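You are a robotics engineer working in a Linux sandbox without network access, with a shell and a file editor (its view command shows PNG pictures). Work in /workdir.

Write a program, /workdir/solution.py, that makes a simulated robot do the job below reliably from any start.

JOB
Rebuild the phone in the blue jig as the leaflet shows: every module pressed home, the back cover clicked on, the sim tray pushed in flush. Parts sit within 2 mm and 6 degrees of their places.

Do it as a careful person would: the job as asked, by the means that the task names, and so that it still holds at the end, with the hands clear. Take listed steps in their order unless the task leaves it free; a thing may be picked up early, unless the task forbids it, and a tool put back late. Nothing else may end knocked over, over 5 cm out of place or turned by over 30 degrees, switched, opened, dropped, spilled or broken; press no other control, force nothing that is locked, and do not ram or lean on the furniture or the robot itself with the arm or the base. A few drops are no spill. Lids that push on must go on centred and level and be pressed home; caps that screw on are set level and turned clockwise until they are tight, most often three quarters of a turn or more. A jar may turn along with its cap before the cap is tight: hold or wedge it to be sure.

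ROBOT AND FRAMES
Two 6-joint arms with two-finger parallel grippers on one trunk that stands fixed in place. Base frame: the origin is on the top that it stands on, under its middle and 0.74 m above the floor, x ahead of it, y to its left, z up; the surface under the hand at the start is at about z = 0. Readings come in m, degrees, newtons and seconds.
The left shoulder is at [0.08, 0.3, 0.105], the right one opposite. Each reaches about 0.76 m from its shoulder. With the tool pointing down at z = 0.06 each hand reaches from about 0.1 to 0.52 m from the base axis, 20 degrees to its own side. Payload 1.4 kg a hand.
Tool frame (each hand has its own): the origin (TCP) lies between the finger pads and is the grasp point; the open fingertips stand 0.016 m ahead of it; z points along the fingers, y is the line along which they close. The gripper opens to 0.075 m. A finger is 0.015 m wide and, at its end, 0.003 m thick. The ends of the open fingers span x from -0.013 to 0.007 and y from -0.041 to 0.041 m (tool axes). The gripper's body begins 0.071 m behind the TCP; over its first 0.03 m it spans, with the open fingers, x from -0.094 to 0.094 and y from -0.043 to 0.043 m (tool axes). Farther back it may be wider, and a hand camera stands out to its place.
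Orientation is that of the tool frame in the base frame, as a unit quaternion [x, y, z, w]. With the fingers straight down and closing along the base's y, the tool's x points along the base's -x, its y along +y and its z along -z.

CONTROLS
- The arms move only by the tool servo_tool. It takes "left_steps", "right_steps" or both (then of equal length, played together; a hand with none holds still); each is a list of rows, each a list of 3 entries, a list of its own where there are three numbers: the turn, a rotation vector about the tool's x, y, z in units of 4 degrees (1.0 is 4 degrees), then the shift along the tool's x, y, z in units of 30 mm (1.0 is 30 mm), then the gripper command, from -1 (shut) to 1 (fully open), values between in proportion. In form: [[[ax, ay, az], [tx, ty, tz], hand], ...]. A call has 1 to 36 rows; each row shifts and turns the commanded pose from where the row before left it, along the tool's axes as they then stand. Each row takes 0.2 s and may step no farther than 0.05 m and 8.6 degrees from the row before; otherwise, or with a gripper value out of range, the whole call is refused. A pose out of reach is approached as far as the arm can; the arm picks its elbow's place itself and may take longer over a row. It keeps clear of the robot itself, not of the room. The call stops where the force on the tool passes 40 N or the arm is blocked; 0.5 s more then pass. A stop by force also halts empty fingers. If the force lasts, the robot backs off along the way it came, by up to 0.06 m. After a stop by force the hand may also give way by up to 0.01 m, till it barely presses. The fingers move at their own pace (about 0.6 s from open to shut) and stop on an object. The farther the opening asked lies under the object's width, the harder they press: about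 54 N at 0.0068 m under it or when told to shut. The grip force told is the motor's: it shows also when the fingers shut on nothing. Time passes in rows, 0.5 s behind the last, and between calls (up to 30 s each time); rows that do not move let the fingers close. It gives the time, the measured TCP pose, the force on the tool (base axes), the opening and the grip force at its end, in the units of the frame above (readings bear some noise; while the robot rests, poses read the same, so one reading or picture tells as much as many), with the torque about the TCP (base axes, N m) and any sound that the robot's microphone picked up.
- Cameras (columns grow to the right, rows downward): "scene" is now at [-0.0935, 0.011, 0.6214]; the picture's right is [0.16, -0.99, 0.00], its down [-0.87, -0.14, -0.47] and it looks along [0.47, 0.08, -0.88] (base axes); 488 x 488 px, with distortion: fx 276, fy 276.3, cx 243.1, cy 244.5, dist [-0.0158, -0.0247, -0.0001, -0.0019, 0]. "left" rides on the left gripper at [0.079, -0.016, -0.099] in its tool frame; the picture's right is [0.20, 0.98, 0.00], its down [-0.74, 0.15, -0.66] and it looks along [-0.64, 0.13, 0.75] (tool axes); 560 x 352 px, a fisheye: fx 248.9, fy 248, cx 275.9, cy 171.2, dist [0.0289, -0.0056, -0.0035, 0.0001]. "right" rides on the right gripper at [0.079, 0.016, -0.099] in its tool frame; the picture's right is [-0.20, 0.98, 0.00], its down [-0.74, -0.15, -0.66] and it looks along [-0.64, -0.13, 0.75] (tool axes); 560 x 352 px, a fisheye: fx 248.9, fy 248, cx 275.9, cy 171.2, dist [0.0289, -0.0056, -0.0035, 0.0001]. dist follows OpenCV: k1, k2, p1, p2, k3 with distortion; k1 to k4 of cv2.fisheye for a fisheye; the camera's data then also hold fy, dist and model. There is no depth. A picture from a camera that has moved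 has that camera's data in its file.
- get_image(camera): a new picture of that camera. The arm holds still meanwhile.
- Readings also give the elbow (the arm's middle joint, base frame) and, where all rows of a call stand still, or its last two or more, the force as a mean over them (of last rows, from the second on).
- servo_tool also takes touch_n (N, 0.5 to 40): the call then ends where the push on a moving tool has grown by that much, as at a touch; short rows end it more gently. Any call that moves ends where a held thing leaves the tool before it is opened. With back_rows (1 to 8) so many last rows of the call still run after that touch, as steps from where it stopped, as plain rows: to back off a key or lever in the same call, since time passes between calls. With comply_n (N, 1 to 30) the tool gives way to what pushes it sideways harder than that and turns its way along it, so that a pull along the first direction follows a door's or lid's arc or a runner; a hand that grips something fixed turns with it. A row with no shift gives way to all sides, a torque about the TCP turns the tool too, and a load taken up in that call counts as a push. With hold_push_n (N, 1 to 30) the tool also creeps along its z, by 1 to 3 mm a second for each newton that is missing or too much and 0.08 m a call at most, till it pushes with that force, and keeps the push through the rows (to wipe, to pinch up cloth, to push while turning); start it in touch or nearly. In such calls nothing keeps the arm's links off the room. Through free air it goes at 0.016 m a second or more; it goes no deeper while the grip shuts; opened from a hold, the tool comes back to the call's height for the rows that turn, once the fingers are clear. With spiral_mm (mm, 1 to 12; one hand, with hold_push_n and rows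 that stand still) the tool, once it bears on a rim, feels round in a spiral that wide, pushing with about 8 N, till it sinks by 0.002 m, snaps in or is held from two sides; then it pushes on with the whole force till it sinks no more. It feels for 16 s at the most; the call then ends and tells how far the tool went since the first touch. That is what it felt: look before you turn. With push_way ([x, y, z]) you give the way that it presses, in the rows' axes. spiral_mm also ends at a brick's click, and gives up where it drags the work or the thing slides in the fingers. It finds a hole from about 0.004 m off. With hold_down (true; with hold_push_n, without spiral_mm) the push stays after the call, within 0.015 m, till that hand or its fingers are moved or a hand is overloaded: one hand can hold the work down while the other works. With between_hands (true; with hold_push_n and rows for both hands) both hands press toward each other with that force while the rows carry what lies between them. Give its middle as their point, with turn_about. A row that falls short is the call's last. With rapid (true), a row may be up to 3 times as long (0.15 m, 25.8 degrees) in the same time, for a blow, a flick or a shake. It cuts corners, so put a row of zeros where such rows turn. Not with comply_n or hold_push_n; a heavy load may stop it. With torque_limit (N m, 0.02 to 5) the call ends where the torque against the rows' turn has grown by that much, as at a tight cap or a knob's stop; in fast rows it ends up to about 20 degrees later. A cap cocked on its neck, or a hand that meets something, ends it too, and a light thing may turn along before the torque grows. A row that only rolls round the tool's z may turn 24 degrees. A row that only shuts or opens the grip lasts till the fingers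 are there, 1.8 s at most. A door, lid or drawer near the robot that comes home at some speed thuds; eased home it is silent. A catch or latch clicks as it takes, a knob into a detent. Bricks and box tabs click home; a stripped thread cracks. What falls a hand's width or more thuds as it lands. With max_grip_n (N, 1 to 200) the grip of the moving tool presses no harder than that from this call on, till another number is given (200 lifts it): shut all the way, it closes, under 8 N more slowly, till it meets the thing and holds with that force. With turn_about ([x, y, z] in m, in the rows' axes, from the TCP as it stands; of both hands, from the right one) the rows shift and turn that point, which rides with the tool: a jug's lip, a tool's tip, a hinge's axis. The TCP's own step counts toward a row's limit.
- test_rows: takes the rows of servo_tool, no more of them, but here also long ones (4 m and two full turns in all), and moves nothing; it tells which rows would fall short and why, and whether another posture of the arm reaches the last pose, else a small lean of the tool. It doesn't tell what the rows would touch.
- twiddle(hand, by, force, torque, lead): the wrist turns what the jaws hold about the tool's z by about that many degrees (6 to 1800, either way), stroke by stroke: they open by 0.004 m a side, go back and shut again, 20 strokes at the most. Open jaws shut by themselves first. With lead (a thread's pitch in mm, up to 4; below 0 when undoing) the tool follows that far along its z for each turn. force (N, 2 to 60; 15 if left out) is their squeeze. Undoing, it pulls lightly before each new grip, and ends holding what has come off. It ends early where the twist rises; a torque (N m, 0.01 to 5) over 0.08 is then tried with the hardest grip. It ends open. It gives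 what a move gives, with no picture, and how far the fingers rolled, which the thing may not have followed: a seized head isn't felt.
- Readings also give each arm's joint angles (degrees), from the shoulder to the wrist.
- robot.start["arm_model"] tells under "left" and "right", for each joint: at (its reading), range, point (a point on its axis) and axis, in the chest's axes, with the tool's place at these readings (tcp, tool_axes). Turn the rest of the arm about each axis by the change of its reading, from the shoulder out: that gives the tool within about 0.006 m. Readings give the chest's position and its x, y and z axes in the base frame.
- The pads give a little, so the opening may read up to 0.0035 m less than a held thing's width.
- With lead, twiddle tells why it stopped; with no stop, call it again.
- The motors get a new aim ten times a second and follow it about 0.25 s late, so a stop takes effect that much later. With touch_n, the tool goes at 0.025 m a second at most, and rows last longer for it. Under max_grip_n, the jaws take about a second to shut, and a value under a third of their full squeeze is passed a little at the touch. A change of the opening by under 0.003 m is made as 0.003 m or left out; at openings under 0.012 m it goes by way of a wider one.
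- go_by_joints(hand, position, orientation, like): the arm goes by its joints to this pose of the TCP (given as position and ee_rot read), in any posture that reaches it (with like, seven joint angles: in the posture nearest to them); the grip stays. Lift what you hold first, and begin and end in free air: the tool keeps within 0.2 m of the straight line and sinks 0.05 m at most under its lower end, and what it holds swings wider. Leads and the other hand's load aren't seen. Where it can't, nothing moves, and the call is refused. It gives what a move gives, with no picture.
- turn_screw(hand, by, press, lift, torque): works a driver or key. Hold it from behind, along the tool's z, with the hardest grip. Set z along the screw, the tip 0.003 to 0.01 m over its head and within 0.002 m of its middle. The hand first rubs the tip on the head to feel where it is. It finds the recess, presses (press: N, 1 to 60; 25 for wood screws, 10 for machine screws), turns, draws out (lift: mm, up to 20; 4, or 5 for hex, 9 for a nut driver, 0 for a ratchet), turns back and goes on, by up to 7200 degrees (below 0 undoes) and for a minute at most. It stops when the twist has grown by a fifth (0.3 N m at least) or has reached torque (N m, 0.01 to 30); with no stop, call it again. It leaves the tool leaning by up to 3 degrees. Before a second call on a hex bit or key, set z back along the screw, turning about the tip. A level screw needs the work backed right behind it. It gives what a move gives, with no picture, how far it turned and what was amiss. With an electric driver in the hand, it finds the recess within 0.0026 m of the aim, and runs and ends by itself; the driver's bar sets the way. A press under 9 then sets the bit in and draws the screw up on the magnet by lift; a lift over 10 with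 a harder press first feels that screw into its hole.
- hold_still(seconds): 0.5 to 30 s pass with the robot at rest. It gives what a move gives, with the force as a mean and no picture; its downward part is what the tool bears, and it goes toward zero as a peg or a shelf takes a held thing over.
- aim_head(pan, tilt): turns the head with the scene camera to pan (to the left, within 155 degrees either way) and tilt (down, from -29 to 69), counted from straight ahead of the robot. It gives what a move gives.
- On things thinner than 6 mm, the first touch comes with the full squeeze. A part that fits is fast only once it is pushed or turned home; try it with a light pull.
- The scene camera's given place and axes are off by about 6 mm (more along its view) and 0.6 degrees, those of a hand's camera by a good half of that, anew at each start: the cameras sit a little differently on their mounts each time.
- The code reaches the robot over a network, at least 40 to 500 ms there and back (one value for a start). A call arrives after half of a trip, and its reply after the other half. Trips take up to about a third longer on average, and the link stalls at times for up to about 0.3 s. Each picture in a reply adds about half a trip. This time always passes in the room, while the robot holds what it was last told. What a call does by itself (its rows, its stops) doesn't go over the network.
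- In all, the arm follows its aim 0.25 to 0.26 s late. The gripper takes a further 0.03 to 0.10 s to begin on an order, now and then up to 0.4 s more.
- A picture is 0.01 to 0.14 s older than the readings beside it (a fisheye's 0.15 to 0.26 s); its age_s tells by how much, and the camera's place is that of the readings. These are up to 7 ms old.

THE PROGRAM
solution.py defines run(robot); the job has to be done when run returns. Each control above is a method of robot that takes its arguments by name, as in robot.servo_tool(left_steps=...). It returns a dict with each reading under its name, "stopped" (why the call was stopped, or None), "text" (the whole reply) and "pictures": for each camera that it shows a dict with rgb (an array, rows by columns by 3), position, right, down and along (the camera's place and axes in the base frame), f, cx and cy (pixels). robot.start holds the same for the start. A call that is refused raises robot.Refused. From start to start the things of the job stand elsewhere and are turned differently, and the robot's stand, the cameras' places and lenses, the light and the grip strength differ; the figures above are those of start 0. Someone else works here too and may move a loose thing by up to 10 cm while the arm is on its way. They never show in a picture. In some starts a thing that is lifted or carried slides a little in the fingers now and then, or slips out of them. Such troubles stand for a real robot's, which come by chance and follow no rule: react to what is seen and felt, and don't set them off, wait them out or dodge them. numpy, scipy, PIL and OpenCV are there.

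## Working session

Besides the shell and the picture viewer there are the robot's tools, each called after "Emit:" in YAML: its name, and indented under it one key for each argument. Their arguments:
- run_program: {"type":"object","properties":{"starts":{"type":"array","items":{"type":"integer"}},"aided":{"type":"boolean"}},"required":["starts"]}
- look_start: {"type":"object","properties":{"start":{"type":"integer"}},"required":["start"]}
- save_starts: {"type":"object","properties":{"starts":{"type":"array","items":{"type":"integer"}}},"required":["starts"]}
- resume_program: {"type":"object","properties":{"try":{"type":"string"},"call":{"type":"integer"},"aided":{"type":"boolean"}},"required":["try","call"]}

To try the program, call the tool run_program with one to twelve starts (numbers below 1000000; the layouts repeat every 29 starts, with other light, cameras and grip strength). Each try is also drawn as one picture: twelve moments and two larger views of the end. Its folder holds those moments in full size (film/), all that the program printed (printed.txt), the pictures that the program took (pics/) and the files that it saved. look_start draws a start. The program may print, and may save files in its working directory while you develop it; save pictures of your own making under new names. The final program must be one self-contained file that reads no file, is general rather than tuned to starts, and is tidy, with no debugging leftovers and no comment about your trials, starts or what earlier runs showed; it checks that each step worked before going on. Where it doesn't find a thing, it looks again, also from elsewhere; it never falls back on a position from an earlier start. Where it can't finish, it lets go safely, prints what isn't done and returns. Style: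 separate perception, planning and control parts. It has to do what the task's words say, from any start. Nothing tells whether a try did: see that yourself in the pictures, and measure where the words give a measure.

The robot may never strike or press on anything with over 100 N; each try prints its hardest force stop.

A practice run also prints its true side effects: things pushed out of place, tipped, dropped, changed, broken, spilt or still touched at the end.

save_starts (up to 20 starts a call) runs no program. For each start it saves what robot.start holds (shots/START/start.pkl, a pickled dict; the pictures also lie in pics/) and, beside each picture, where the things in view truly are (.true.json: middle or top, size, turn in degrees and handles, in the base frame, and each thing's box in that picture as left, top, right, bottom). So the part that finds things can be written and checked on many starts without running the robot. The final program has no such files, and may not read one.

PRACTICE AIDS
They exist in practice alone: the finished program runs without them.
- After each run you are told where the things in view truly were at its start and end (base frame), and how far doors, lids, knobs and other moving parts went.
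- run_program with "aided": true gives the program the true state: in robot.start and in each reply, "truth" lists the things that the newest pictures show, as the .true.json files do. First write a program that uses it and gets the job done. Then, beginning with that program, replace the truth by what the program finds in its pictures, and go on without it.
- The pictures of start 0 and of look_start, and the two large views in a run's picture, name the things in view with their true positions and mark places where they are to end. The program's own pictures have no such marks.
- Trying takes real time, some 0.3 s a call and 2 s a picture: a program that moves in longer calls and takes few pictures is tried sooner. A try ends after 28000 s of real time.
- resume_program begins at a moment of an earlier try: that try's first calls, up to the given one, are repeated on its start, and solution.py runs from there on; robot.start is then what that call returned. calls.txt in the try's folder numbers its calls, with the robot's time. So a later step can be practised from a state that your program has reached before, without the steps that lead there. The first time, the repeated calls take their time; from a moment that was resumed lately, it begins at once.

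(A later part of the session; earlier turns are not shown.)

```bash
cd /workdir && ls -la . src dev | head -120 && cat build.sh && wc -l src/*.py
```

```text
.:
total 120
drwxr-xr-x  8 agent agent  4096 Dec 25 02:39 .
drwxr-xr-x 22 root  root   4096 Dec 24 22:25 ..
-rwxr-xr-x  1 agent agent   263 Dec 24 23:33 build.sh
drwxr-xr-x  2 agent agent  4096 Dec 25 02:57 dev
drwxr-xr-x  2 agent agent  4096 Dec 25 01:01 pics
drwxr-xr-x 27 agent agent  4096 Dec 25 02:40 runs
drwxr-xr-x 22 agent agent  4096 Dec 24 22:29 shots
-rw-r--r--  1 agent agent 77327 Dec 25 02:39 solution.py
drwxr-xr-x  2 agent agent  4096 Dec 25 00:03 src
drwxr-xr-x  3 agent agent  4096 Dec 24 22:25 start0

dev:
total 396
drwxr-xr-x 2 agent agent  4096 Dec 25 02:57 .
drwxr-xr-x 8 agent agent  4096 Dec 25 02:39 ..
-rw-r--r-- 1 agent agent  4029 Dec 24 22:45 calib.py
-rw-r--r-- 1 agent agent   580 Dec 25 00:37 calls.py
-rw-r--r-- 1 agent agent  1340 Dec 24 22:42 core.py
-rw-r--r-- 1 agent agent  1135 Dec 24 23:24 cov.py
-rw-r--r-- 1 agent agent  2116 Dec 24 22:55 ex0.py
-rw-r--r-- 1 agent agent  3329 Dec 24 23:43 exp1.py
-rw-r--r-- 1 agent agent  1724 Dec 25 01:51 exp10.py
-rw-r--r-- 1 agent agent  1029 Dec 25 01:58 exp11.py
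-rw-r--r-- 1 agent agent   630 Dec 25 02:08 exp12.py
-rw-r--r-- 1 agent agent  1063 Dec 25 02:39 exp13.py
-rw-r--r-- 1 agent agent  2514 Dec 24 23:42 exp2.py
-rw-r--r-- 1 agent agent  2147 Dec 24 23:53 exp3.py
-rw-r--r-- 1 agent agent   200 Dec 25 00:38 exp4.py
-rw-r--r-- 1 agent agent  1991 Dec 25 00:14 exp5.py
-rw-r--r-- 1 agent agent  1816 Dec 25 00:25 exp6.py
-rw-r--r-- 1 agent agent   686 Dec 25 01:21 exp7.py
-rw-r--r-- 1 agent agent  1504 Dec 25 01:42 exp8.py
-rw-r--r-- 1 agent agent   875 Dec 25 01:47 exp9.py
-rw-r--r-- 1 agent agent  3987 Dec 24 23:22 fing.py
-rw-r--r-- 1 agent agent   993 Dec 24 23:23 fv.pkl
-rw-r--r-- 1 agent agent  5842 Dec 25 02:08 harness.py
-rw-r--r-- 1 agent agent  2290 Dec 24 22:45 jigm.py
-rw-r--r-- 1 agent agent  3074 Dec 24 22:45 jv.pkl
-rw-r--r-- 1 agent agent  6004 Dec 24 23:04 jv17.pkl
-rw-r--r-- 1 agent agent  3419 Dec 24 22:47 jv2.pkl
-rw-r--r-- 1 agent agent  3419 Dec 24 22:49 jv3.pkl
-rw-r--r-- 1 agent agent  3475 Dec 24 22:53 jv4.pkl
-rw-r--r-- 1 agent agent  7185 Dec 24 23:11 jv5.pkl
-rw-r--r-- 1 agent agent  4909 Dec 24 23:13 jv6.pkl
-rw-r--r-- 1 agent agent 48391 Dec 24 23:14 kin.pkl
-rw-r--r-- 1 agent agent  2871 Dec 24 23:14 kin.py
-rw-r--r-- 1 agent agent  5335 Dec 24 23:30 layouts.pkl
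-rw-r--r-- 1 agent agent  4533 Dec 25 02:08 mock.py
-rw-r--r-- 1 agent agent  2311 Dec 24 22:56 partm.out
-rw-r--r-- 1 agent agent  4323 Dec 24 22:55 partm.py
-rw-r--r-- 1 agent agent   606 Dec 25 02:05 recs.py
-rw-r--r-- 1 agent agent  4222 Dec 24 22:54 rv.pkl
-rw-r--r-- 1 agent agent  7189 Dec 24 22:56 rv2.pkl
-rw-r--r-- 1 agent agent   598 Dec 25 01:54 sheet.py
-rwxr-xr-x 1 agent agent   186 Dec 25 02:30 show.sh
-rw-r--r-- 1 agent agent   284 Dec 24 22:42 t1.py
-rw-r--r-- 1 agent agent   967 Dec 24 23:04 t10.py
-rw-r--r-- 1 agent agent  2845 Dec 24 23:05 t11.py
-rw-r--r-- 1 agent agent  2482 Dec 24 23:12 t12.py
-rw-r--r-- 1 agent agent  1244 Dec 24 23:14 t13.py
-rw-r--r-- 1 agent agent   363 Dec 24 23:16 t14.py
-rw-r--r-- 1 agent agent   292 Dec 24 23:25 t15.py
-rw-r--r-- 1 agent agent  1015 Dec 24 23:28 t16.py
-rw-r--r-- 1 agent agent   988 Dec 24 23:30 t17.py
-rw-r--r-- 1 agent agent  1177 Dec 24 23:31 t18.py
-rw-r--r-- 1 agent agent   680 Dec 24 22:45 t2.py
-rw-r--r-- 1 agent agent  1209 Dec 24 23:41 t20.py
-rw-r--r-- 1 agent agent   978 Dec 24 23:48 t21.py
-rw-r--r-- 1 agent agent  1663 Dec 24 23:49 t22.py
-rw-r--r-- 1 agent agent   942 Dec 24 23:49 t23.py
-rw-r--r-- 1 agent agent  1168 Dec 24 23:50 t24.py
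-rw-r--r-- 1 agent agent  1144 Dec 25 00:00 t25.py
-rw-r--r-- 1 agent agent   672 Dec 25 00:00 t26.py
-rw-r--r-- 1 agent agent  1421 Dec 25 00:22 t27.py
-rw-r--r-- 1 agent agent  1155 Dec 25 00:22 t28.py
-rw-r--r-- 1 agent agent  1120 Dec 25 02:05 t29.py
-rw-r--r-- 1 agent agent   532 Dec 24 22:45 t3.py
-rw-r--r-- 1 agent agent   655 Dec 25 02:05 t30.py
-rw-r--r-- 1 agent agent  1032 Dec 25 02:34 t31.py
-rw-r--r-- 1 agent agent  1120 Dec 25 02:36 t32.py
-rw-r--r-- 1 agent agent   815 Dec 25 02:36 t33.py
-rw-r--r-- 1 agent agent   792 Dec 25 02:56 t34.py
-rw-r--r-- 1 agent agent   402 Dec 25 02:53 t35.py
-rw-r--r-- 1 agent agent   599 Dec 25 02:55 t36.py
-rw-r--r-- 1 agent agent   628 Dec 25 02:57 t37.py
-rw-r--r-- 1 agent agent   981 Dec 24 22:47 t4.py
-rw-r--r-- 1 agent agent  2725 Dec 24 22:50 t5.py
-rw-r--r-- 1 agent agent  1663 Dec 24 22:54 t6.py
-rw-r--r-- 1 agent agent   159 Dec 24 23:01 t7.py
-rw-r--r-- 1 agent agent   178 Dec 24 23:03 t8.py
-rw-r--r-- 1 agent agent   544 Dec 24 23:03 t9.py
-rw-r--r-- 1 agent agent  1489 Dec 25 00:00 view.py

src:
total 100
drwxr-xr-x 2 agent agent  4096 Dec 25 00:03 .
drwxr-xr-x 8 agent agent  4096 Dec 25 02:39 ..
-rw-r--r-- 1 agent agent  4838 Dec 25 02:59 a_geometry.py
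-rw-r--r-- 1 agent agent  8653 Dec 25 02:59 b_models.py
-rw-r--r-- 1 agent agent 18134 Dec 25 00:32 c_vision.py
-rw-r--r-- 1 agent agent  2944 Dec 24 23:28 d_search.py
-rw-r--r-- 1 agent agent  7719 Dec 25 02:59 e_estimate.py
-rw-r--r-- 1 agent agent 12285 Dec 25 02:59 f_scene.py
-rw-r--r-- 1 agent agent  5689 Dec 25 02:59 g_plan.py
-rw-r--r-- 1 agent agent  7497 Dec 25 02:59 h_control.py
-rw-r--r-- 1 agent agent 12179 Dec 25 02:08 i_job.py
#!/bin/bash
# build.sh [experiment]  : with an argument appends the harness and dev/<experiment>.py
cd /workdir
cat src/*.py > solution.py
if [ -n "$1" ]; then cat dev/harness.py dev/$1.py >> solution.py; fi
python -m py_compile solution.py && rm -rf __pycache__
  136 src/a_geometry.py
  160 src/b_models.py
  334 src/c_vision.py
   50 src/d_search.py
  143 src/e_estimate.py
  226 src/f_scene.py
  120 src/g_plan.py
  147 src/h_control.py
  272 src/i_job.py
 1588 total
```

```bash
cd /workdir && cat src/a_geometry.py src/b_models.py
```

```text
from dataclasses import dataclass, replace

import cv2
import numpy as np
import scipy.sparse as sparse
from scipy.optimize import least_squares
from scipy.spatial import ConvexHull
from scipy.spatial.transform import Rotation


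# ----------------------------------------------------------------------------
# Geometry. Lengths are in mm, angles in degrees, poses are 4 x 4 matrices.
# ----------------------------------------------------------------------------

def pose(shift=(0, 0, 0), turn=(0, 0, 0)):
    """Pose from a shift and a rotation vector."""
    result = np.eye(4)
    result[:3, :3] = Rotation.from_rotvec(turn, degrees=True).as_matrix()
    result[:3, 3] = shift
    return result


def flat_pose(x, y, z=0.0, yaw=0.0):
    return pose((x, y, z), (0, 0, yaw))


def hand_pose(point, yaw, pitch=0.0):
    """Fingers down at a point. At yaw 0 they close along y and the camera looks toward +x;
    a positive pitch leans the fingers the way the camera looks."""
    return flat_pose(*point, yaw) @ pose(turn=(0, 180 - pitch, 0))


def inverse(frame):
    result = np.eye(4)
    result[:3, :3] = frame[:3, :3].T
    result[:3, 3] = -frame[:3, :3].T @ frame[:3, 3]
    return result


def carry(frame, points):
    return np.asarray(points, float) @ frame[:3, :3].T + frame[:3, 3]


def turn_of(frame):
    return Rotation.from_matrix(frame[..., :3, :3]).as_rotvec(degrees=True)


def twist_of(frame):
    """Shift and rotation vector of a pose, as six numbers."""
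    return np.r_[frame[:3, 3], turn_of(frame)]


def yaw_of(frame):
    return np.degrees(np.arctan2(frame[1, 0] - frame[0, 1], frame[0, 0] + frame[1, 1]))


def tilt_of(frame):
    return np.degrees(np.arccos(np.clip(frame[2, 2], -1, 1)))


def raised(frame, height):
    return pose((0, 0, height)) @ frame


def at_height(frame, height):
    return raised(frame, height - frame[2, 3])


def wrap(angle, period=360.0):
    return (angle + period / 2) % period - period / 2


class Solid:
    """A convex piece of a model: the hull of some points, in one colour.
    With a `floor` colour it is a hollow in the pieces listed before it."""

    def __init__(self, points, colour, floor=None):
        points = np.asarray(points, float)
        planes = ConvexHull(points).equations
        planes = planes[np.unique(planes.round(5) + 0.0, axis=0, return_index=True)[1]]
        self.points, self.colour, self.floor = points, colour, floor
        self.normals, self.offsets = planes[:, :3], -planes[:, 3]
        low, high = points.min(0), points.max(0)
        steps = [np.linspace(a, b, 2 + int((b - a) / 20)) for a, b in zip(low, high)]
        self.cage = np.stack(np.meshgrid(*steps), -1).reshape(-1, 3)


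def prism(outline, z0, z1, colour):
    return Solid([(x, y, z) for x, y in outline for z in (z0, z1)], colour)


def rounded(size_x, size_y, radius, steps=4):
    """Outline of a rectangle with round corners, counter-clockwise."""
    outline = []
    for quarter, (sx, sy) in enumerate([(1, 1), (-1, 1), (-1, -1), (1, -1)]):
        for angle in np.radians(90 * quarter + np.linspace(0, 90, steps if radius else 1)):
            outline.append((sx * (size_x / 2 - radius) + radius * np.cos(angle),
                            sy * (size_y / 2 - radius) + radius * np.sin(angle)))
    return np.array(outline)


def box(x, y, size_x, size_y, z0, z1, colour, radius=0.0):
    return prism(rounded(size_x, size_y, radius) + (x, y), z0, z1, colour)


def span(x0, x1, y0, y1, z0, z1, colour):
    return box((x0 + x1) / 2, (y0 + y1) / 2, abs(x1 - x0), abs(y1 - y0), z0, z1, colour)


def disc(x, y, diameter, z0, z1, colour):
    angles = np.radians(np.arange(0, 360, 22.5))
    radius = 1.013 * diameter / 2
    return prism(np.c_[x + radius * np.cos(angles), y + radius * np.sin(angles)], z0, z1, colour)


def ring(outer, inner, z0, z1, colour):
    """The wall between two outlines with equally many points."""
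    return [prism([outer[i - 1], outer[i], inner[i], inner[i - 1]], z0, z1, colour)
            for i in range(len(outer))]


def moved(solids, frame):
    return [Solid(carry(frame, solid.points), solid.colour, solid.floor) for solid in solids]


def surface(solids, places):
    """Height of the solids' top over level places."""
    heights = np.zeros(len(places))
    for solid in solids:
        near = np.flatnonzero(((places > solid.cage[0, :2]) & (places < solid.cage[-1, :2])).all(1))
        gaps, slopes = solid.offsets - places[near] @ solid.normals[:, :2].T, solid.normals[:, 2]
        levels = gaps / np.where(abs(slopes) < 1e-6, 1e-6, slopes)
        top, bottom = levels[:, slopes > -1e-6].min(1), levels[:, slopes <= -1e-6].max(1)
        changed = (top > bottom) & (top > heights[near])
        heights[near[changed]] = (top if solid.floor is None else np.minimum(bottom, heights[near]))[changed]
    return heights


# ----------------------------------------------------------------------------
# Models of the things. Each has its origin in the middle of its underside and,
# once built in, its axes along the jig's: y toward the phone's camera end.
# ----------------------------------------------------------------------------

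COLOURS = {
    "table": (185, 150, 100), "finger": (62, 60, 58), "blue": (55, 125, 215), "pad": (62, 62, 62),
    "screw": (205, 205, 205), "case": (165, 165, 165), "deck": (150, 152, 156), "rib": (62, 62, 64),
    "slot": (15, 15, 15), "pink": (200, 155, 170), "post": (170, 130, 140), "green": (40, 125, 70),
    "navy": (70, 95, 170), "chip": (65, 65, 68), "die": (100, 100, 108), "gold": (220, 175, 60),
    "steel": (200, 200, 202), "copper": (215, 125, 65), "white": (225, 225, 215), "black": (55, 55, 55),
    "red": (190, 55, 50), "glass": (50, 52, 65), "yellow": (240, 200, 60), "orange": (230, 140, 40),
    "teal": (65, 165, 160), "print": (130, 130, 130),
}

POST_TOP = 14.0
DECK = 28.0
POCKETS = [  # middle, size and floor
    (-5.5, -12.3, 43.5, 47.9, 25.4), (0, -57.1, 54.2, 12.1, 25.4), (-14, -43.7, 26.3, 12.7, 25.4),
    (6.4, -43.7, 12.7, 12.7, 25.5), (18.6, 55.1, 14.7, 14.4, 24.6), (1.9, 55.1, 13.4, 13.3, 25.1),
    (-16.6, 55, 18.2, 11.2, 25.2)]


def jig_solids():
    solids = [box(0, 0, 83.5, 180.2, 0, 5.7, "blue"), box(0, 0, 51.9, 144.5, 5.7, 22, "pad")]
    for a in (1, -1):
        solids.append(span(-16, 16, 66.6 * a, 72.2 * a, 5.7, 26.9, "blue"))
        for b in (1, -1):
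            solids += [disc(34.2 * a, 82.4 * b, 5.6, 5.7, 7.5, "screw"),
                       span(30.6 * a, 36.1 * a, 44.2 * b, 58.2 * b, 5.7, 26.9, "blue")]
    outer, inner = rounded(56.75, 128.75, 3.75, 3), rounded(55, 127, 2.85, 3)
    solids += [box(0, 0, 60, 132, 22.4, DECK - 0.07, "case", 5.4), prism(inner, 26, DECK, "deck")]
    for x, y, size_x, size_y, _ in POCKETS:
        low, high = rounded(size_x, size_y, 0) + (x, y), rounded(size_x + 2.15, size_y + 2.15, 0) + (x, y)
        solids.append(Solid([(*p, DECK - 0.7) for p in low] + [(*p, DECK + 0.02) for p in high], "rib", "deck"))
    for x, y, size_x, size_y, floor in POCKETS:
        solids.append(Solid(box(x, y, size_x, size_y, floor, DECK - 0.68, "rib").points, "rib", "deck"))
    solids += ring(outer, inner, 25, 30, "rib")
    solids += [box(0, y, 55.2, 1.24, 27, 29.05, "rib") for y in (46.35, 12.2)]
    return solids + [span(-30.03, -29, 20.7, 37.5, 25.2, 27.15, "slot")]


def finger_solids(opening, margin=0.0):
    """Both fingers in the tip's axes: the tool's, moved to the middle of the fingertips' edge."""
    sections = [(-0.8, -6, 6, -0.14, 2.7), (-27.3, -30.7, 5.7, 0.83, 7.66), (-67.7, -56.7, 6, 3.3, 24.4)]
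    corners = [[(x, 0.5065 * opening + y, z + margin) for x in (back - margin, front + margin)
                for y in (inner - margin, outer + margin)] for z, back, front, inner, outer in sections]
    return [Solid(np.array(lower + upper) * (1, side, 1), "finger")
            for side in (1, -1) for lower, upper in zip(corners, corners[1:])]


TIP_IN_TOOL = pose((-0.8, 0, 16.5))
TIP_LENGTH = 12.0
WIDEST = 75.0
PALM = [span(-30, 9, -80, 80, -96, -62, "finger")]


@dataclass(eq=False)
class Part:
    """`grips` are ways to hold it, best first: the axis across which the fingers close, the place
    of the fingertips' middle, and the width there. `post` is its stand's place and size on its
    rest. It looks the same after a turn by `symmetry`, and its underside is `hollow` so deep."""
    name: str
    solids: list
    rest: str
    post: tuple
    seat: tuple
    grips: list
    snaps: bool = True
    symmetry: float = 360.0
    hollow: float = 0.0

    def __post_init__(self):
        self.size = np.ptp(np.vstack([solid.points for solid in self.solids]), axis=0)
        self.top = self.height((0, 0))
        half = self.size[:2] / 2 - 0.6
        grid = np.stack(np.meshgrid(*[np.linspace(-end, end, 2 + int(end)) for end in half]), -1).reshape(-1, 2)
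        grid = grid[surface(self.solids, grid) > 0]
        self.sole = np.c_[grid, self.hollow * (abs(grid) < half - 0.1).all(1)]

    def height(self, place):
        return surface(self.solids, np.array([place[:2]], float))[0]


def both_ways(size_x, size_y, z):
    return [("y", (0, 0, z), size_y), ("x", (0, 0, z), size_x)]


def camera_solids(side, barrel, glass, colour):
    return [box(0, 0, side, side, 0, 5.1, "steel"), disc(0, 0, barrel, 1, 7.8, colour), disc(0, 0, glass, 1, 7.9, "glass")]


PORT_BOARD = Part(
    "port board",
    [box(0, 0, 53.7, 11.5, 0, 1.35, "navy"), box(22.3, 2.2, 7.6, 6.3, 0.5, 2.3, "gold"),
     box(11, 0, 6, 7.9, 0.5, 4.3, "chip"), box(0, -1.5, 8.4, 7.4, 0.5, 4.2, "steel"),
     box(-17.1, 0, 11.9, 7.9, 0.5, 4.3, "chip")],
    "module rest", (-45.1, -42.1, 34.6, 7.6, 14), (0, -57.1, 25.4),
    [("y", (0, 0, -1.4), 11.5), ("y", (-17.1, 0, 1.4), 7.9), ("y", (13, 0, 1.4), 7.9)])
MAIN_BOARD = Part(
    "main board",
    [box(0, 0, 53.7, 32.1, 0, 1.6, "green"), box(-10, 0, 23, 19, 1, 3.65, "chip"), box(-10, 0, 12.1, 12.2, 1, 3.75, "die"),
     box(15, 8, 13.8, 9.9, 1, 3.55, "chip"), box(22.3, -11.2, 6.6, 6, 1, 1.9, "gold")],
    "board rest", (-45, 30, 39.5, 20.5, 14.3), (0, 29.3, DECK), both_ways(53.7, 32, -1.2) + [("y", (-10, 0, 1.6), 19)])
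RADIO_SHIELD = Part(
    "radio shield",
    [box(0, 0, 16.8, 12.9, 0, 2.8, "copper", 1.5)] + [box(x, 0, 1.1, 1.1, 1, 2.83, "black") for x in (-4, 4)],
    "board rest", (60.1, -40.1, 10.4, 7.4, 16), (15, 37.3, 29.5), both_ways(17, 13, 0), symmetry=180, hollow=2)
SHIELD_PLATE = Part(
    "shield plate",
    [box(0, 0, 26.1, 22.1, 0, 3, "steel", 1.5)] +
    [box(x, y, 1.1, 1.1, 1, 3.03, "black") for x in (-8, 0, 8) for y in (-6, 6)],
    "board rest", (-55, -28.2, 17.2, 14.5, 16), (-10, 29.3, 29.5), both_ways(26, 22, 0), symmetry=180, hollow=2)
EARPIECE = Part(
    "earpiece", [box(0, 0, 17.1, 9.9, 0, 6, "white", 0.8), box(0, 0, 12.8, 4.8, 1, 6.05, "chip")],
    "board rest", (60.2, -2.1, 11.4, 7.2, 14), (-16.6, 55, 25.2), both_ways(17, 10, 3), snaps=False, symmetry=180)
SMALL_CAMERA = Part(
    "small camera", camera_solids(11.5, 10.1, 5.75, "red"),
    "board rest", (60.2, 36, 7.7, 7.9, 14), (1.9, 55.1, 25.1), both_ways(11.5, 11.5, 2.3), symmetry=90)
LARGE_CAMERA = Part(
    "large camera", camera_solids(12.5, 10.9, 6.7, "black"),
    "board rest", (18, 36, 8.6, 8.3, 14), (18.6, 55.1, 24.6), both_ways(12.5, 12.5, 2.3), symmetry=90)
MOTOR = Part(
    "vibration motor", [disc(0, 0, 11.3, 0, 5.7, "gold"), disc(0, 0, 7, 1, 5.8, "chip")],
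    "module rest", (14.1, -2, 7.6, 7.5, 14), (6.4, -43.7, 25.5), both_ways(11.3, 11.3, 2.7), snaps=False, symmetry=0.1)
LOUDSPEAKER = Part(
    "loudspeaker", [box(0, 0, 25.7, 11.9, 0, 6.4, "black", 1), box(0, 0, 18.3, 8.3, 1, 6.5, "steel")],
    "module rest", (14.1, -42.1, 17.8, 7.7, 14), (-14, -43.7, 25.4), both_ways(25.7, 12, 3.2), symmetry=180)
BATTERY = Part(
    "battery", [span(-21.25, 21.25, -23.6, 17.4, 0, 6, "chip"), span(-21.25, 21.25, 17.4, 23.6, 0, 6, "yellow")],
    "module rest", (-46.1, 24.2, 28, 33, 14), (-5.5, -12.3, 25.4), both_ways(42.5, 47, 2.8)[::-1], snaps=False)
LINK_STRIP = Part(
    "link strip",
    [box(0, 0, 8.4, 76, 0, 2.25, "orange")] + [box(0, y, 7.9, 7.7, 2.25, 4.6, "steel") for y in (-34.2, 34.2)],
    "module rest", (60.3, 4, 5.4, 47.4, 14), (22.3, -18, 28.1),
    [("x", (0, y, -0.5), 8.4) for y in (0, -18, 18, -32, 32)], symmetry=180)
BACK_COVER = Part(
    "back cover",
    [box(0, 0, 59.5, 132, 0, 7.6, "teal", 5.7), box(10.6, 54.7, 33.8, 18.2, 1, 7.7, "black", 4.7),
     disc(18.9, 54.7, 12.1, 1, 7.8, "steel"), disc(2.5, 54.7, 10.8, 1, 7.8, "steel"),
     disc(18.9, 54.7, 9.4, 1, 7.85, "glass"), disc(2.5, 54.7, 8.35, 1, 7.85, "glass")],
    None, None, (0, 0, DECK), [("x", (0, y, 2.5), 60) for y in (0, -25, 25)], hollow=5)
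SIM_TRAY = Part(
    "sim tray",
    [span(-12.6, 15.1, -8.05, 8.05, 0, 1.45, "steel"), span(-15.1, -12.6, -8, 8, 0, 1.75, "teal"),
     span(-8, 7.8, -5.5, 5.5, 0.5, 1.55, "white"), span(-2.8, 6.3, -3.85, 3.85, 0.5, 1.6, "gold")],
    "board rest", (2, -28.2, 19.8, 11.5, 14), (-15, 29.1, 25.1), [("y", (-10, 0, -3.2), 16)], snaps=False)

LEAFLET_ORDER = [PORT_BOARD, MAIN_BOARD, RADIO_SHIELD, SHIELD_PLATE, EARPIECE, SMALL_CAMERA, LARGE_CAMERA,
                 MOTOR, LOUDSPEAKER, BATTERY, LINK_STRIP, BACK_COVER, SIM_TRAY]


def rest_solids(name):
    return [box(0, 0, 170, 120, 0, 6, "pink")] + [
        box(*part.post[:4], 6, part.post[4], "post") for part in LEAFLET_ORDER if part.rest == name]


FIXTURES = {"jig": jig_solids(), "board rest": rest_solids("board rest"), "module rest": rest_solids("module rest")}
```

```bash
cd /workdir && cat src/c_vision.py src/d_search.py
```

```text
# ----------------------------------------------------------------------------
# Perception: cameras, drawing of models, and fitting them to pictures.
# ----------------------------------------------------------------------------

class Lens:
    """Projection of one camera, with a table of rays, several to a pixel."""

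    FINE = 2

    def __init__(self, picture):
        self.focal = np.array([picture["f"], picture["fy"]], float)
        self.centre = np.array([picture["cx"], picture["cy"]], float)
        self.dist = np.array(picture["dist"], float)
        self.fisheye = picture["model"] == "fisheye"
        self.height, self.width = picture["rgb"].shape[:2]
        n = self.FINE
        row, column = np.mgrid[:self.height * n, :self.width * n]
        fine = np.stack([column + (row % n + 0.5) / n, row + (n - 0.5 - column % n) / n], -1) / n - 0.5
        self.fine_rays = np.ascontiguousarray(np.moveaxis(self.rays(fine), -1, 0), np.float32)
        self.pixel_rays = self.rays(np.stack(np.mgrid[:self.height, :self.width][::-1], -1))
        self.usable = self.pixel_rays[..., 2] > np.cos(np.radians(60))

    def _bend(self, flat):
        """Distorted image coordinates of ideal ones."""
        r2 = (flat ** 2).sum(-1, keepdims=True)
        if self.fisheye:
            return flat * (1 + r2 * np.polyval(self.dist[::-1], r2))
        k1, k2, p1, p2, k3 = self.dist
        x, y = flat[..., :1], flat[..., 1:]
        skew = np.concatenate([2 * p1 * x * y + p2 * (r2 + 2 * x * x),
                               2 * p2 * x * y + p1 * (r2 + 2 * y * y)], -1)
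        return flat * (1 + r2 * np.polyval([k3, k2, k1], r2)) + skew

    def project(self, points):
        """Pixels of points given in the camera's axes."""
        if self.fisheye:
            off_axis = np.maximum(np.linalg.norm(points[..., :2], axis=-1, keepdims=True), 1e-9)
            flat = points[..., :2] / off_axis * np.minimum(np.arctan2(off_axis, points[..., 2:]), 1.6)
        else:
            flat = np.clip(points[..., :2] / np.maximum(points[..., 2:], 1e-3), -1.1, 1.1)
        return self._bend(flat) * self.focal + self.centre

    def rays(self, pixels):
        """Unit directions of pixels, in the camera's axes."""
        bent = (np.asarray(pixels, float) - self.centre) / self.focal
        flat = bent.copy()
        for _ in range(6):
            flat += bent - self._bend(flat)
        size = np.maximum(np.linalg.norm(flat, axis=-1, keepdims=True), 1e-9)
        angle = size if self.fisheye else np.arctan(size)
        return np.concatenate([flat / size * np.sin(angle), np.cos(angle)], -1)


@dataclass
class Body:
    """A model in a camera's view. `freedom` is how far it may be off (shift and
    turn in its own axes, about `pivot`); None holds it. A `mask` only hides."""
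    solids: list
    pose: np.ndarray
    freedom: tuple = None
    pivot: tuple = (0, 0, 0)
    mask: bool = False
    covariance: np.ndarray = None
    match: float = 0.0
    evidence: float = 0.0
    pixels: int = 0


def window_of(lens, bodies, margin):
    """The part of the picture that holds these bodies, as a pair of slices."""
    pixels = np.vstack([lens.project(carry(body.pose, solid.cage))
                        for body in bodies for solid in body.solids])
    size = (lens.width, lens.height)
    low = np.clip(pixels.min(0) - margin, 0, size).astype(int)
    high = np.clip(pixels.max(0) + margin + 1, 0, size).astype(int)
    return slice(low[1], high[1]), slice(low[0], high[0])


class Drawing:
    """Bodies ray-cast into a window. Faces of a body that have one colour and
    one direction form a patch; patch 0 is the background."""

    def __init__(self, lens, bodies, window):
        n = lens.FINE
        rows, columns = window
        rays = lens.fine_rays[:, rows.start * n:rows.stop * n, columns.start * n:columns.stop * n]
        self.shape = rows.stop - rows.start, columns.stop - columns.start
        self.fine = n
        self.nearness = np.zeros(rays.shape[1:], np.float32)
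        self.patch = np.zeros(rays.shape[1:], np.int32)
        patches = {(-1, "table", 0, 0, 1): 0}
        corner = np.array([columns.start, rows.start])
        for index, body in enumerate(bodies):
            eye = inverse(body.pose)[:3, 3]
            cages = lens.project(carry(body.pose, np.vstack([solid.cage for solid in body.solids])))
            starts = np.cumsum([0] + [len(solid.cage) for solid in body.solids[:-1]])
            lows = np.maximum((np.minimum.reduceat(cages, starts) - corner - 1) * n, 0).astype(int)
            highs = np.maximum((np.maximum.reduceat(cages, starts) - corner + 2) * n, 0).astype(int)
            for solid, low, high in zip(body.solids, lows, highs):
                area = slice(low[1], high[1]), slice(low[0], high[0])
                gap = solid.offsets - solid.normals @ eye
                front = gap < 0
                if self.patch[area].size == 0 or not front.any():
                    continue
                slopes = solid.normals @ body.pose[:3, :3].T / np.where(abs(gap) < 1e-6, 1e-6, gap)[:, None]
                local = rays[(slice(None),) + area]
                entries = np.tensordot(slopes[front].astype(np.float32), local, 1)
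                exits = np.tensordot(slopes[~front].astype(np.float32), local, 1)
                enter, leave, present = entries.min(0), exits.max(0), self.nearness[area]
                if solid.floor is None:
                    hit = enter > np.maximum(leave, present)
                    normals, face, depth = solid.normals[front], entries[:, hit].argmin(0), enter
                else:
                    hit = (enter > present) & (leave < present)
                    normals, face, depth = -solid.normals[~front], exits[:, hit].argmax(0), leave
                keys = [(index, solid.floor if solid.floor and normal[2] > 0.99 else solid.colour,
                         *np.round(normal * 1.2).astype(int).tolist()) for normal in normals]
                present[hit] = depth[hit]
                self.patch[area][hit] = np.array([patches.setdefault(key, len(patches)) for key in keys])[face]
        self.keys = list(patches)
        self.owner = np.array([key[0] for key in patches])
        self.colours = np.array([np.multiply(COLOURS[key[1]], 1.0 if key[4] > 0 else 0.6) for key in patches])

    def coarse(self, fine_map):
        return cv2.resize(fine_map.astype(np.float32), self.shape[::-1], interpolation=cv2.INTER_AREA)

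    def paint(self, colours=None):
        return self.coarse((self.colours if colours is None else colours).astype(np.float32)[self.patch])

    def share(self, indices):
        """How much of each pixel shows one of these bodies."""
        return self.coarse(np.isin(self.owner, indices)[self.patch])

    def cover(self):
        """Sparse matrix: how much of each pixel shows each patch."""
        height, width = self.shape
        n = self.fine
        patches = self.patch.reshape(height, n, width, n).transpose(0, 2, 1, 3).ravel()
        matrix = sparse.csr_matrix((np.full(patches.size, 1 / n ** 2), patches,
                                    np.arange(0, patches.size + 1, n * n)), (height * width, len(self.owner)))
        matrix.sum_duplicates()
        return matrix

    def foremost(self, reach):
        """Nearness and body of the nearest surface within reach of each pixel."""
        nearness = self.nearness[::self.fine, ::self.fine]
        owner = self.owner[self.patch[::self.fine, ::self.fine]]
        code = np.floor(nearness * 1e7) * 16 + owner + 1
        code = cv2.dilate(code, np.ones((2 * reach + 1,) * 2, np.uint8))
        return code // 16 / 1e7, (code % 16).astype(int) - 1


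def soften(image, sigma):
    return cv2.GaussianBlur(image, (0, 0), sigma, borderType=cv2.BORDER_REPLICATE)


def grow(mask, reach):
    return cv2.dilate(mask.astype(np.uint8), np.ones((2 * reach + 1,) * 2, np.uint8)) > 0


def image_flow(lens, body, points):
    """Pixels that points of a body move per mm of its shift and degree of its turn."""
    pivot = body.pose @ pose(body.pivot)
    axes, lever = pivot[:3, :3].T, points - pivot[:3, 3]
    motions = [np.broadcast_to(axis, points.shape) for axis in axes]
    motions += [np.radians(np.cross(axis, lever)) for axis in axes]
    here = lens.project(points)
    return np.stack([(lens.project(points + 0.01 * motion) - here) / 0.01 for motion in motions], -1)


def visible_area(lens, drawing, bodies, window, reach):
    hidden = drawing.share([i for i, body in enumerate(bodies) if body.mask]) > 0
    return lens.usable[window] & ~grow(hidden, reach)


def texture(image, scale, reach=3.0):
    """Local contrasts of brightness and hue, at a reduced size."""
    logarithm = np.log(image + 20)
    grey = logarithm.mean(-1, keepdims=True)
    mixed = (0.6 * grey + 1.6 * (logarithm - grey)).astype(np.float32)
    if scale > 1:
        height, width = mixed.shape[0] // scale, mixed.shape[1] // scale
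        mixed = cv2.resize(mixed[:height * scale, :width * scale], (width, height), interpolation=cv2.INTER_AREA)
    return soften(mixed, 0.6) - soften(mixed, reach)


def align_body(lens, image, bodies, body, reach, scale):
    """Rough alignment from up to `reach` pixels off: small tiles of the drawing are
    matched all around their places, and the pose that suits most of them is taken."""
    half, radius = 5, int(np.ceil(reach / scale))
    window = window_of(lens, [body], (half + 2) * scale)
    window = tuple(slice(part.start // scale * scale, part.stop // scale * scale) for part in window)
    if min(part.stop - part.start for part in window) < (2 * half + 2) * scale:
        return 0.0
    drawing = Drawing(lens, [other for other in bodies if not other.mask], window)
    index = [other is body for other in bodies if not other.mask].index(True)
    drawn = texture(drawing.paint(), scale)
    border = radius + half
    seen = cv2.copyMakeBorder(texture(image, scale), *[border] * 4, cv2.BORDER_CONSTANT)
    nearness, owner = (layer[scale // 2::scale, scale // 2::scale] for layer in drawing.foremost(2 * scale))
    clear = visible_area(lens, Drawing(lens, bodies, window), bodies, window, 3 * scale)
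    strength = np.linalg.norm(np.stack(np.gradient(drawn, axis=(0, 1)), -1), axis=(2, 3))
    strength *= (owner == index) & clear[scale // 2::scale, scale // 2::scale]
    spots = np.argwhere(strength[half:-half, half:-half] > 0.04) + half
    if len(spots) < 12:
        return 0.0
    spots = spots[np.random.default_rng(0).permutation(len(spots))[:160]]
    origin = np.array([window[0].start, window[1].start]) // scale
    scores = []
    for row, column in spots:
        tile = drawn[row - half:row + half + 1, column - half:column + half + 1]
        top, left = origin + (row, column)
        area = seen[top:top + 2 * border + 1, left:left + 2 * border + 1]
        power = cv2.boxFilter((area ** 2).sum(-1), -1, tile.shape[:2], normalize=False)[half:-half, half:-half]
        own = (tile ** 2).sum()
        scores.append(cv2.matchTemplate(area, tile, cv2.TM_CCORR) / np.sqrt(own * (power + 0.15 * own)))
    scores = np.array(scores).reshape(len(spots), -1)
    liking = np.exp(9 * (scores - 0.5)) + 0.3
    shifts = np.stack(np.mgrid[-radius:radius + 1, -radius:radius + 1][::-1], -1).reshape(-1, 2).astype(float)
    pixels = (spots + origin)[:, ::-1] * scale + (scale - 1) / 2
    flow = image_flow(lens, body, lens.rays(pixels) / nearness[tuple(spots.T)][:, None]) / scale
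    stiffness = np.diag(1 / np.square(body.freedom))
    gain = np.linalg.solve(np.einsum("pia,pib->ab", flow, flow) / len(spots) + 0.02 * stiffness, flow.mean(0).T)
    votes = soften(np.log(liking).mean(0).reshape(2 * radius + 1, -1), 1.2).ravel()
    step = gain @ shifts[np.argmax(votes - 0.01 * np.einsum("si,ai,ab,bj,sj->s", shifts, gain, stiffness, gain, shifts))]
    for width in (4, 3, 3, 2, 2, 2, 1.4, 1.4, 1.4, 1, 1, 1, 1):
        apart = shifts - (flow @ step)[:, None]
        belief = liking * np.exp(-(apart ** 2).sum(-1) / (2 * width ** 2))
        belief /= belief.sum(1, keepdims=True) + 1e-9
        mean = np.einsum("ps,psi->pi", belief, apart)
        scatter = (apart * belief[..., None]).transpose(0, 2, 1) @ apart - mean[:, :, None] * mean[:, None]
        values, vectors = np.linalg.eigh(np.eye(2) - scatter / width ** 2)
        firmness = vectors * values.clip(0.25, 1)[:, None] @ vectors.transpose(0, 2, 1)
        trust = 0.2 / width ** 2
        information = trust * np.einsum("pia,pij,pjb->ab", flow, firmness, flow) + stiffness
        step = step + np.linalg.solve(information, trust * np.einsum("pia,pi->a", flow, mean) - stiffness @ step)
    body.pose = body.pose @ pose(body.pivot) @ pose(step[:3], step[3:]) @ inverse(pose(body.pivot))
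    return float((belief * scores).sum(1).mean())


class Comparison:
    """A drawing set against the picture. The patches' colours, a slowly changing
    light and the sharpness are fitted first, so that only the geometry is left to differ."""

    BLUR = 0.7
    LIGHT_REACH = 5.0
    COLOUR_TRUST = 0.6

    def __init__(self, lens, image, bodies, window):
        self.drawing = drawing = Drawing(lens, bodies, window)
        self.seen = image[window]
        prior = soften(drawing.paint(), self.BLUR)
        seams = (cv2.morphologyEx(drawing.patch.astype(np.float32), cv2.MORPH_GRADIENT, np.ones((3, 3), np.uint8)) > 0)
        self.valid = visible_area(lens, drawing, bodies, window, 3) & grow(drawing.coarse(seams) > 0, 2)
        model = self._fit_colours(prior)
        self.slope = np.stack(np.gradient(model, axis=(1, 0)), -1)
        crispness = model - soften(model, 0.9)
        amount = ((self.seen - model) * crispness)[self.valid].sum() / ((crispness[self.valid] ** 2).sum() + 1)
        self.model = model + np.clip(amount, -1.0, 1.0) * crispness
        self.error = self.seen - self.model
        contrast = cv2.dilate(np.linalg.norm(self.slope, axis=(2, 3)), np.ones((3, 3), np.uint8))
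        self.weight = self.valid / (50 + (0.2 * contrast) ** 2 + soften((self.error ** 2).sum(-1), 0.8))

    def _fit_colours(self, prior):
        drawing, used = self.drawing, self.valid.ravel()
        gain = (self.seen[self.valid].sum(0) + 1) / (prior[self.valid].sum(0) + 1)
        expected = drawing.colours * gain
        taps = cv2.getGaussianKernel(5, self.BLUR).ravel()
        height, width = drawing.shape
        down, across = (sparse.diags(taps, np.arange(-2, 3), (size, size)) for size in drawing.shape)
        cover = (sparse.kron(down, sparse.eye(width), "csr")[used] @
                 (sparse.kron(sparse.eye(height), across, "csr") @ drawing.cover()))
        cover = sparse.diags(1 / np.asarray(cover.sum(1)).ravel()) @ cover
        normal = (cover.T @ cover).toarray() + self.COLOUR_TRUST * np.eye(len(expected))
        weight = self.valid[..., None].astype(np.float32)
        brightness = soften(self.seen * weight, self.LIGHT_REACH) + 0.5
        self.light = np.ones_like(prior)
        for _ in range(3):
            target = (self.seen / self.light)[self.valid]
            self.colours = np.linalg.solve(normal, cover.T @ target + self.COLOUR_TRUST * expected).clip(1)
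            model = soften(drawing.paint(self.colours), self.BLUR)
            self.light = brightness / (soften(model * weight, self.LIGHT_REACH) + 0.5)
        return model * self.light


def fit_bodies(lens, image, bodies, rounds=4, focus=None):
    """Fine alignment: move the free bodies until their drawing agrees with the picture."""
    free = [(i, body, body.pose.copy()) for i, body in enumerate(bodies) if body.freedom is not None]
    for _ in range(rounds):
        window = window_of(lens, focus or [body for _, body, _ in free], 5)
        if min(part.stop - part.start for part in window) < 8:
            return
        state = Comparison(lens, image, bodies, window)
        nearness, owner = state.drawing.foremost(3)
        seen_slope = np.stack(np.gradient(state.seen, axis=(1, 0)), -1)
        largest = 0.0
        for index, body, start in free:
            mine = (owner == index) & state.valid
            flow = image_flow(lens, body, lens.pixel_rays[window][mine] / nearness[mine, None])
            change = -(state.slope[mine] @ flow)
            weighted = change * state.weight[mine, None, None] / 4
            information = np.einsum("pca,pcb->ab", weighted, change)
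            pull = np.einsum("pca,pc->a", weighted, state.error[mine])
            stiffness = 1 / np.square(body.freedom)
            pivot = body.pose @ pose(body.pivot)
            offset = twist_of(inverse(start @ pose(body.pivot)) @ pivot)
            covariance = np.linalg.inv(information + np.diag(stiffness))
            step = covariance @ (1.3 * pull - stiffness * offset)
            body.pose = pivot @ pose(step[:3], step[3:]) @ inverse(pose(body.pivot))
            body.covariance = covariance
            body.pixels = int(mine.sum())
            body.match = float((seen_slope[mine] * state.slope[mine]).sum() /
                               (np.linalg.norm(seen_slope[mine]) * np.linalg.norm(state.slope[mine]) + 1e-9))
            largest = max(largest, np.sqrt(np.square(flow @ step).sum() / max(body.pixels, 1)))
        if largest < 0.04:
            return


def weigh_evidence(lens, image, bodies, body):
    """How much better the picture agrees with the models' own colours with this body than without."""
    window = window_of(lens, [body], 8)
    if min(part.stop - part.start for part in window) < 8:
        return 0.0
    drawings = [Drawing(lens, group, window) for group in (bodies, [other for other in bodies if other is not body])]
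    area = grow(drawings[0].share([[other is body for other in bodies].index(True)]) > 0.5, 2)
    area &= visible_area(lens, drawings[0], bodies, window, 1)
    if area.sum() < 40:
        return 0.0
    seen, *drawn = (texture(picture, 1, 4.0)[area].ravel()
                    for picture in [image[window]] + [soften(drawing.paint(), 0.7) for drawing in drawings])
    present, absent = (seen @ one / (np.linalg.norm(seen) * np.linalg.norm(one) + 1e-9) for one in drawn)
    return float(present - max(absent, 0))


def camera_pose(picture):
    """Where a picture says that its camera was."""
    result = np.eye(4)
    result[:3, :3] = Rotation.from_matrix(np.c_[picture["right"], picture["down"], picture["along"]]).as_matrix()
    result[:3, 3] = np.multiply(picture["position"], 1000)
    return result


def top_view(lens, image, camera, area, height, cell):
    """The picture laid onto a level plane: rows run along y, columns along x."""
    x, y = np.meshgrid(np.arange(area[0], area[1], cell), np.arange(area[2], area[3], cell))
    points = carry(inverse(camera), np.stack([x, y, np.full(x.shape, height)], -1))
    pixels = lens.project(points).astype(np.float32)
    inside = cv2.remap(lens.usable.astype(np.uint8), pixels, None, cv2.INTER_NEAREST) * (points[..., 2] > 0)
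    return cv2.remap(image, pixels, None, cv2.INTER_LINEAR, borderMode=cv2.BORDER_REPLICATE), inside > 0, pixels


def top_drawing(solids, cell):
    """A model seen from straight above, in the layout of `top_view`, and where it has features."""
    radius = max(np.linalg.norm(solid.points[:, :2], axis=1).max() for solid in solids)
    half, distance = int(radius / cell) + 6, 5000.0
    lens = Lens({"f": distance / cell, "fy": distance / cell, "cx": half, "cy": half, "dist": np.zeros(5),
                 "model": "plain", "rgb": np.empty((2 * half + 1, 2 * half + 1))})
    drawing = Drawing(lens, [Body(solids, pose((0, 0, distance), (180, 0, 0)))], (slice(0, 2 * half + 1),) * 2)
    return drawing.paint()[::-1], grow(drawing.share([0])[::-1] > 0, 3)


def propose_places(lens, image, camera, solids, area, height, cell, count):
    """Likeliest places (x, y, yaw) of a model lying level in an area, best first."""
    drawn, outline = top_drawing(solids, cell)
    half = len(drawn) // 2
    wider = np.add(area, np.multiply([-1, 1, -1, 1], half * cell))
    seen, inside, _ = top_view(lens, image, camera, wider, height, cell)
    seen, drawn = texture(seen, 1, 6.0) * inside[..., None], texture(drawn, 1, 6.0) * outline[..., None]
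    energy, own = (seen ** 2).sum(-1), (drawn ** 2).sum()
    yaws = np.linspace(-180, 180, 4 * max(6, half // 2), endpoint=False)
    scores = []
    for yaw in yaws:
        turn = cv2.getRotationMatrix2D((half, half), -yaw, 1)
        tile, shape = (cv2.warpAffine(layer, turn, outline.shape) for layer in (drawn, outline.astype(np.float32)))
        power = cv2.matchTemplate(energy, shape, cv2.TM_CCORR).clip(0)
        scores.append(cv2.matchTemplate(seen, tile, cv2.TM_CCORR) / np.sqrt(own * (power + 0.2 * own)))
    scores, places, near = np.array(scores), [], max(2, half // 4)
    for _ in range(count):
        turn, row, column = np.unravel_index(scores.argmax(), scores.shape)
        places.append((area[0] + column * cell, area[2] + row * cell, yaws[turn], scores.max()))
        scores[abs(wrap(yaws - yaws[turn])) < 50, max(row - near, 0):row + near, max(column - near, 0):column + near] = -1
    return places
```

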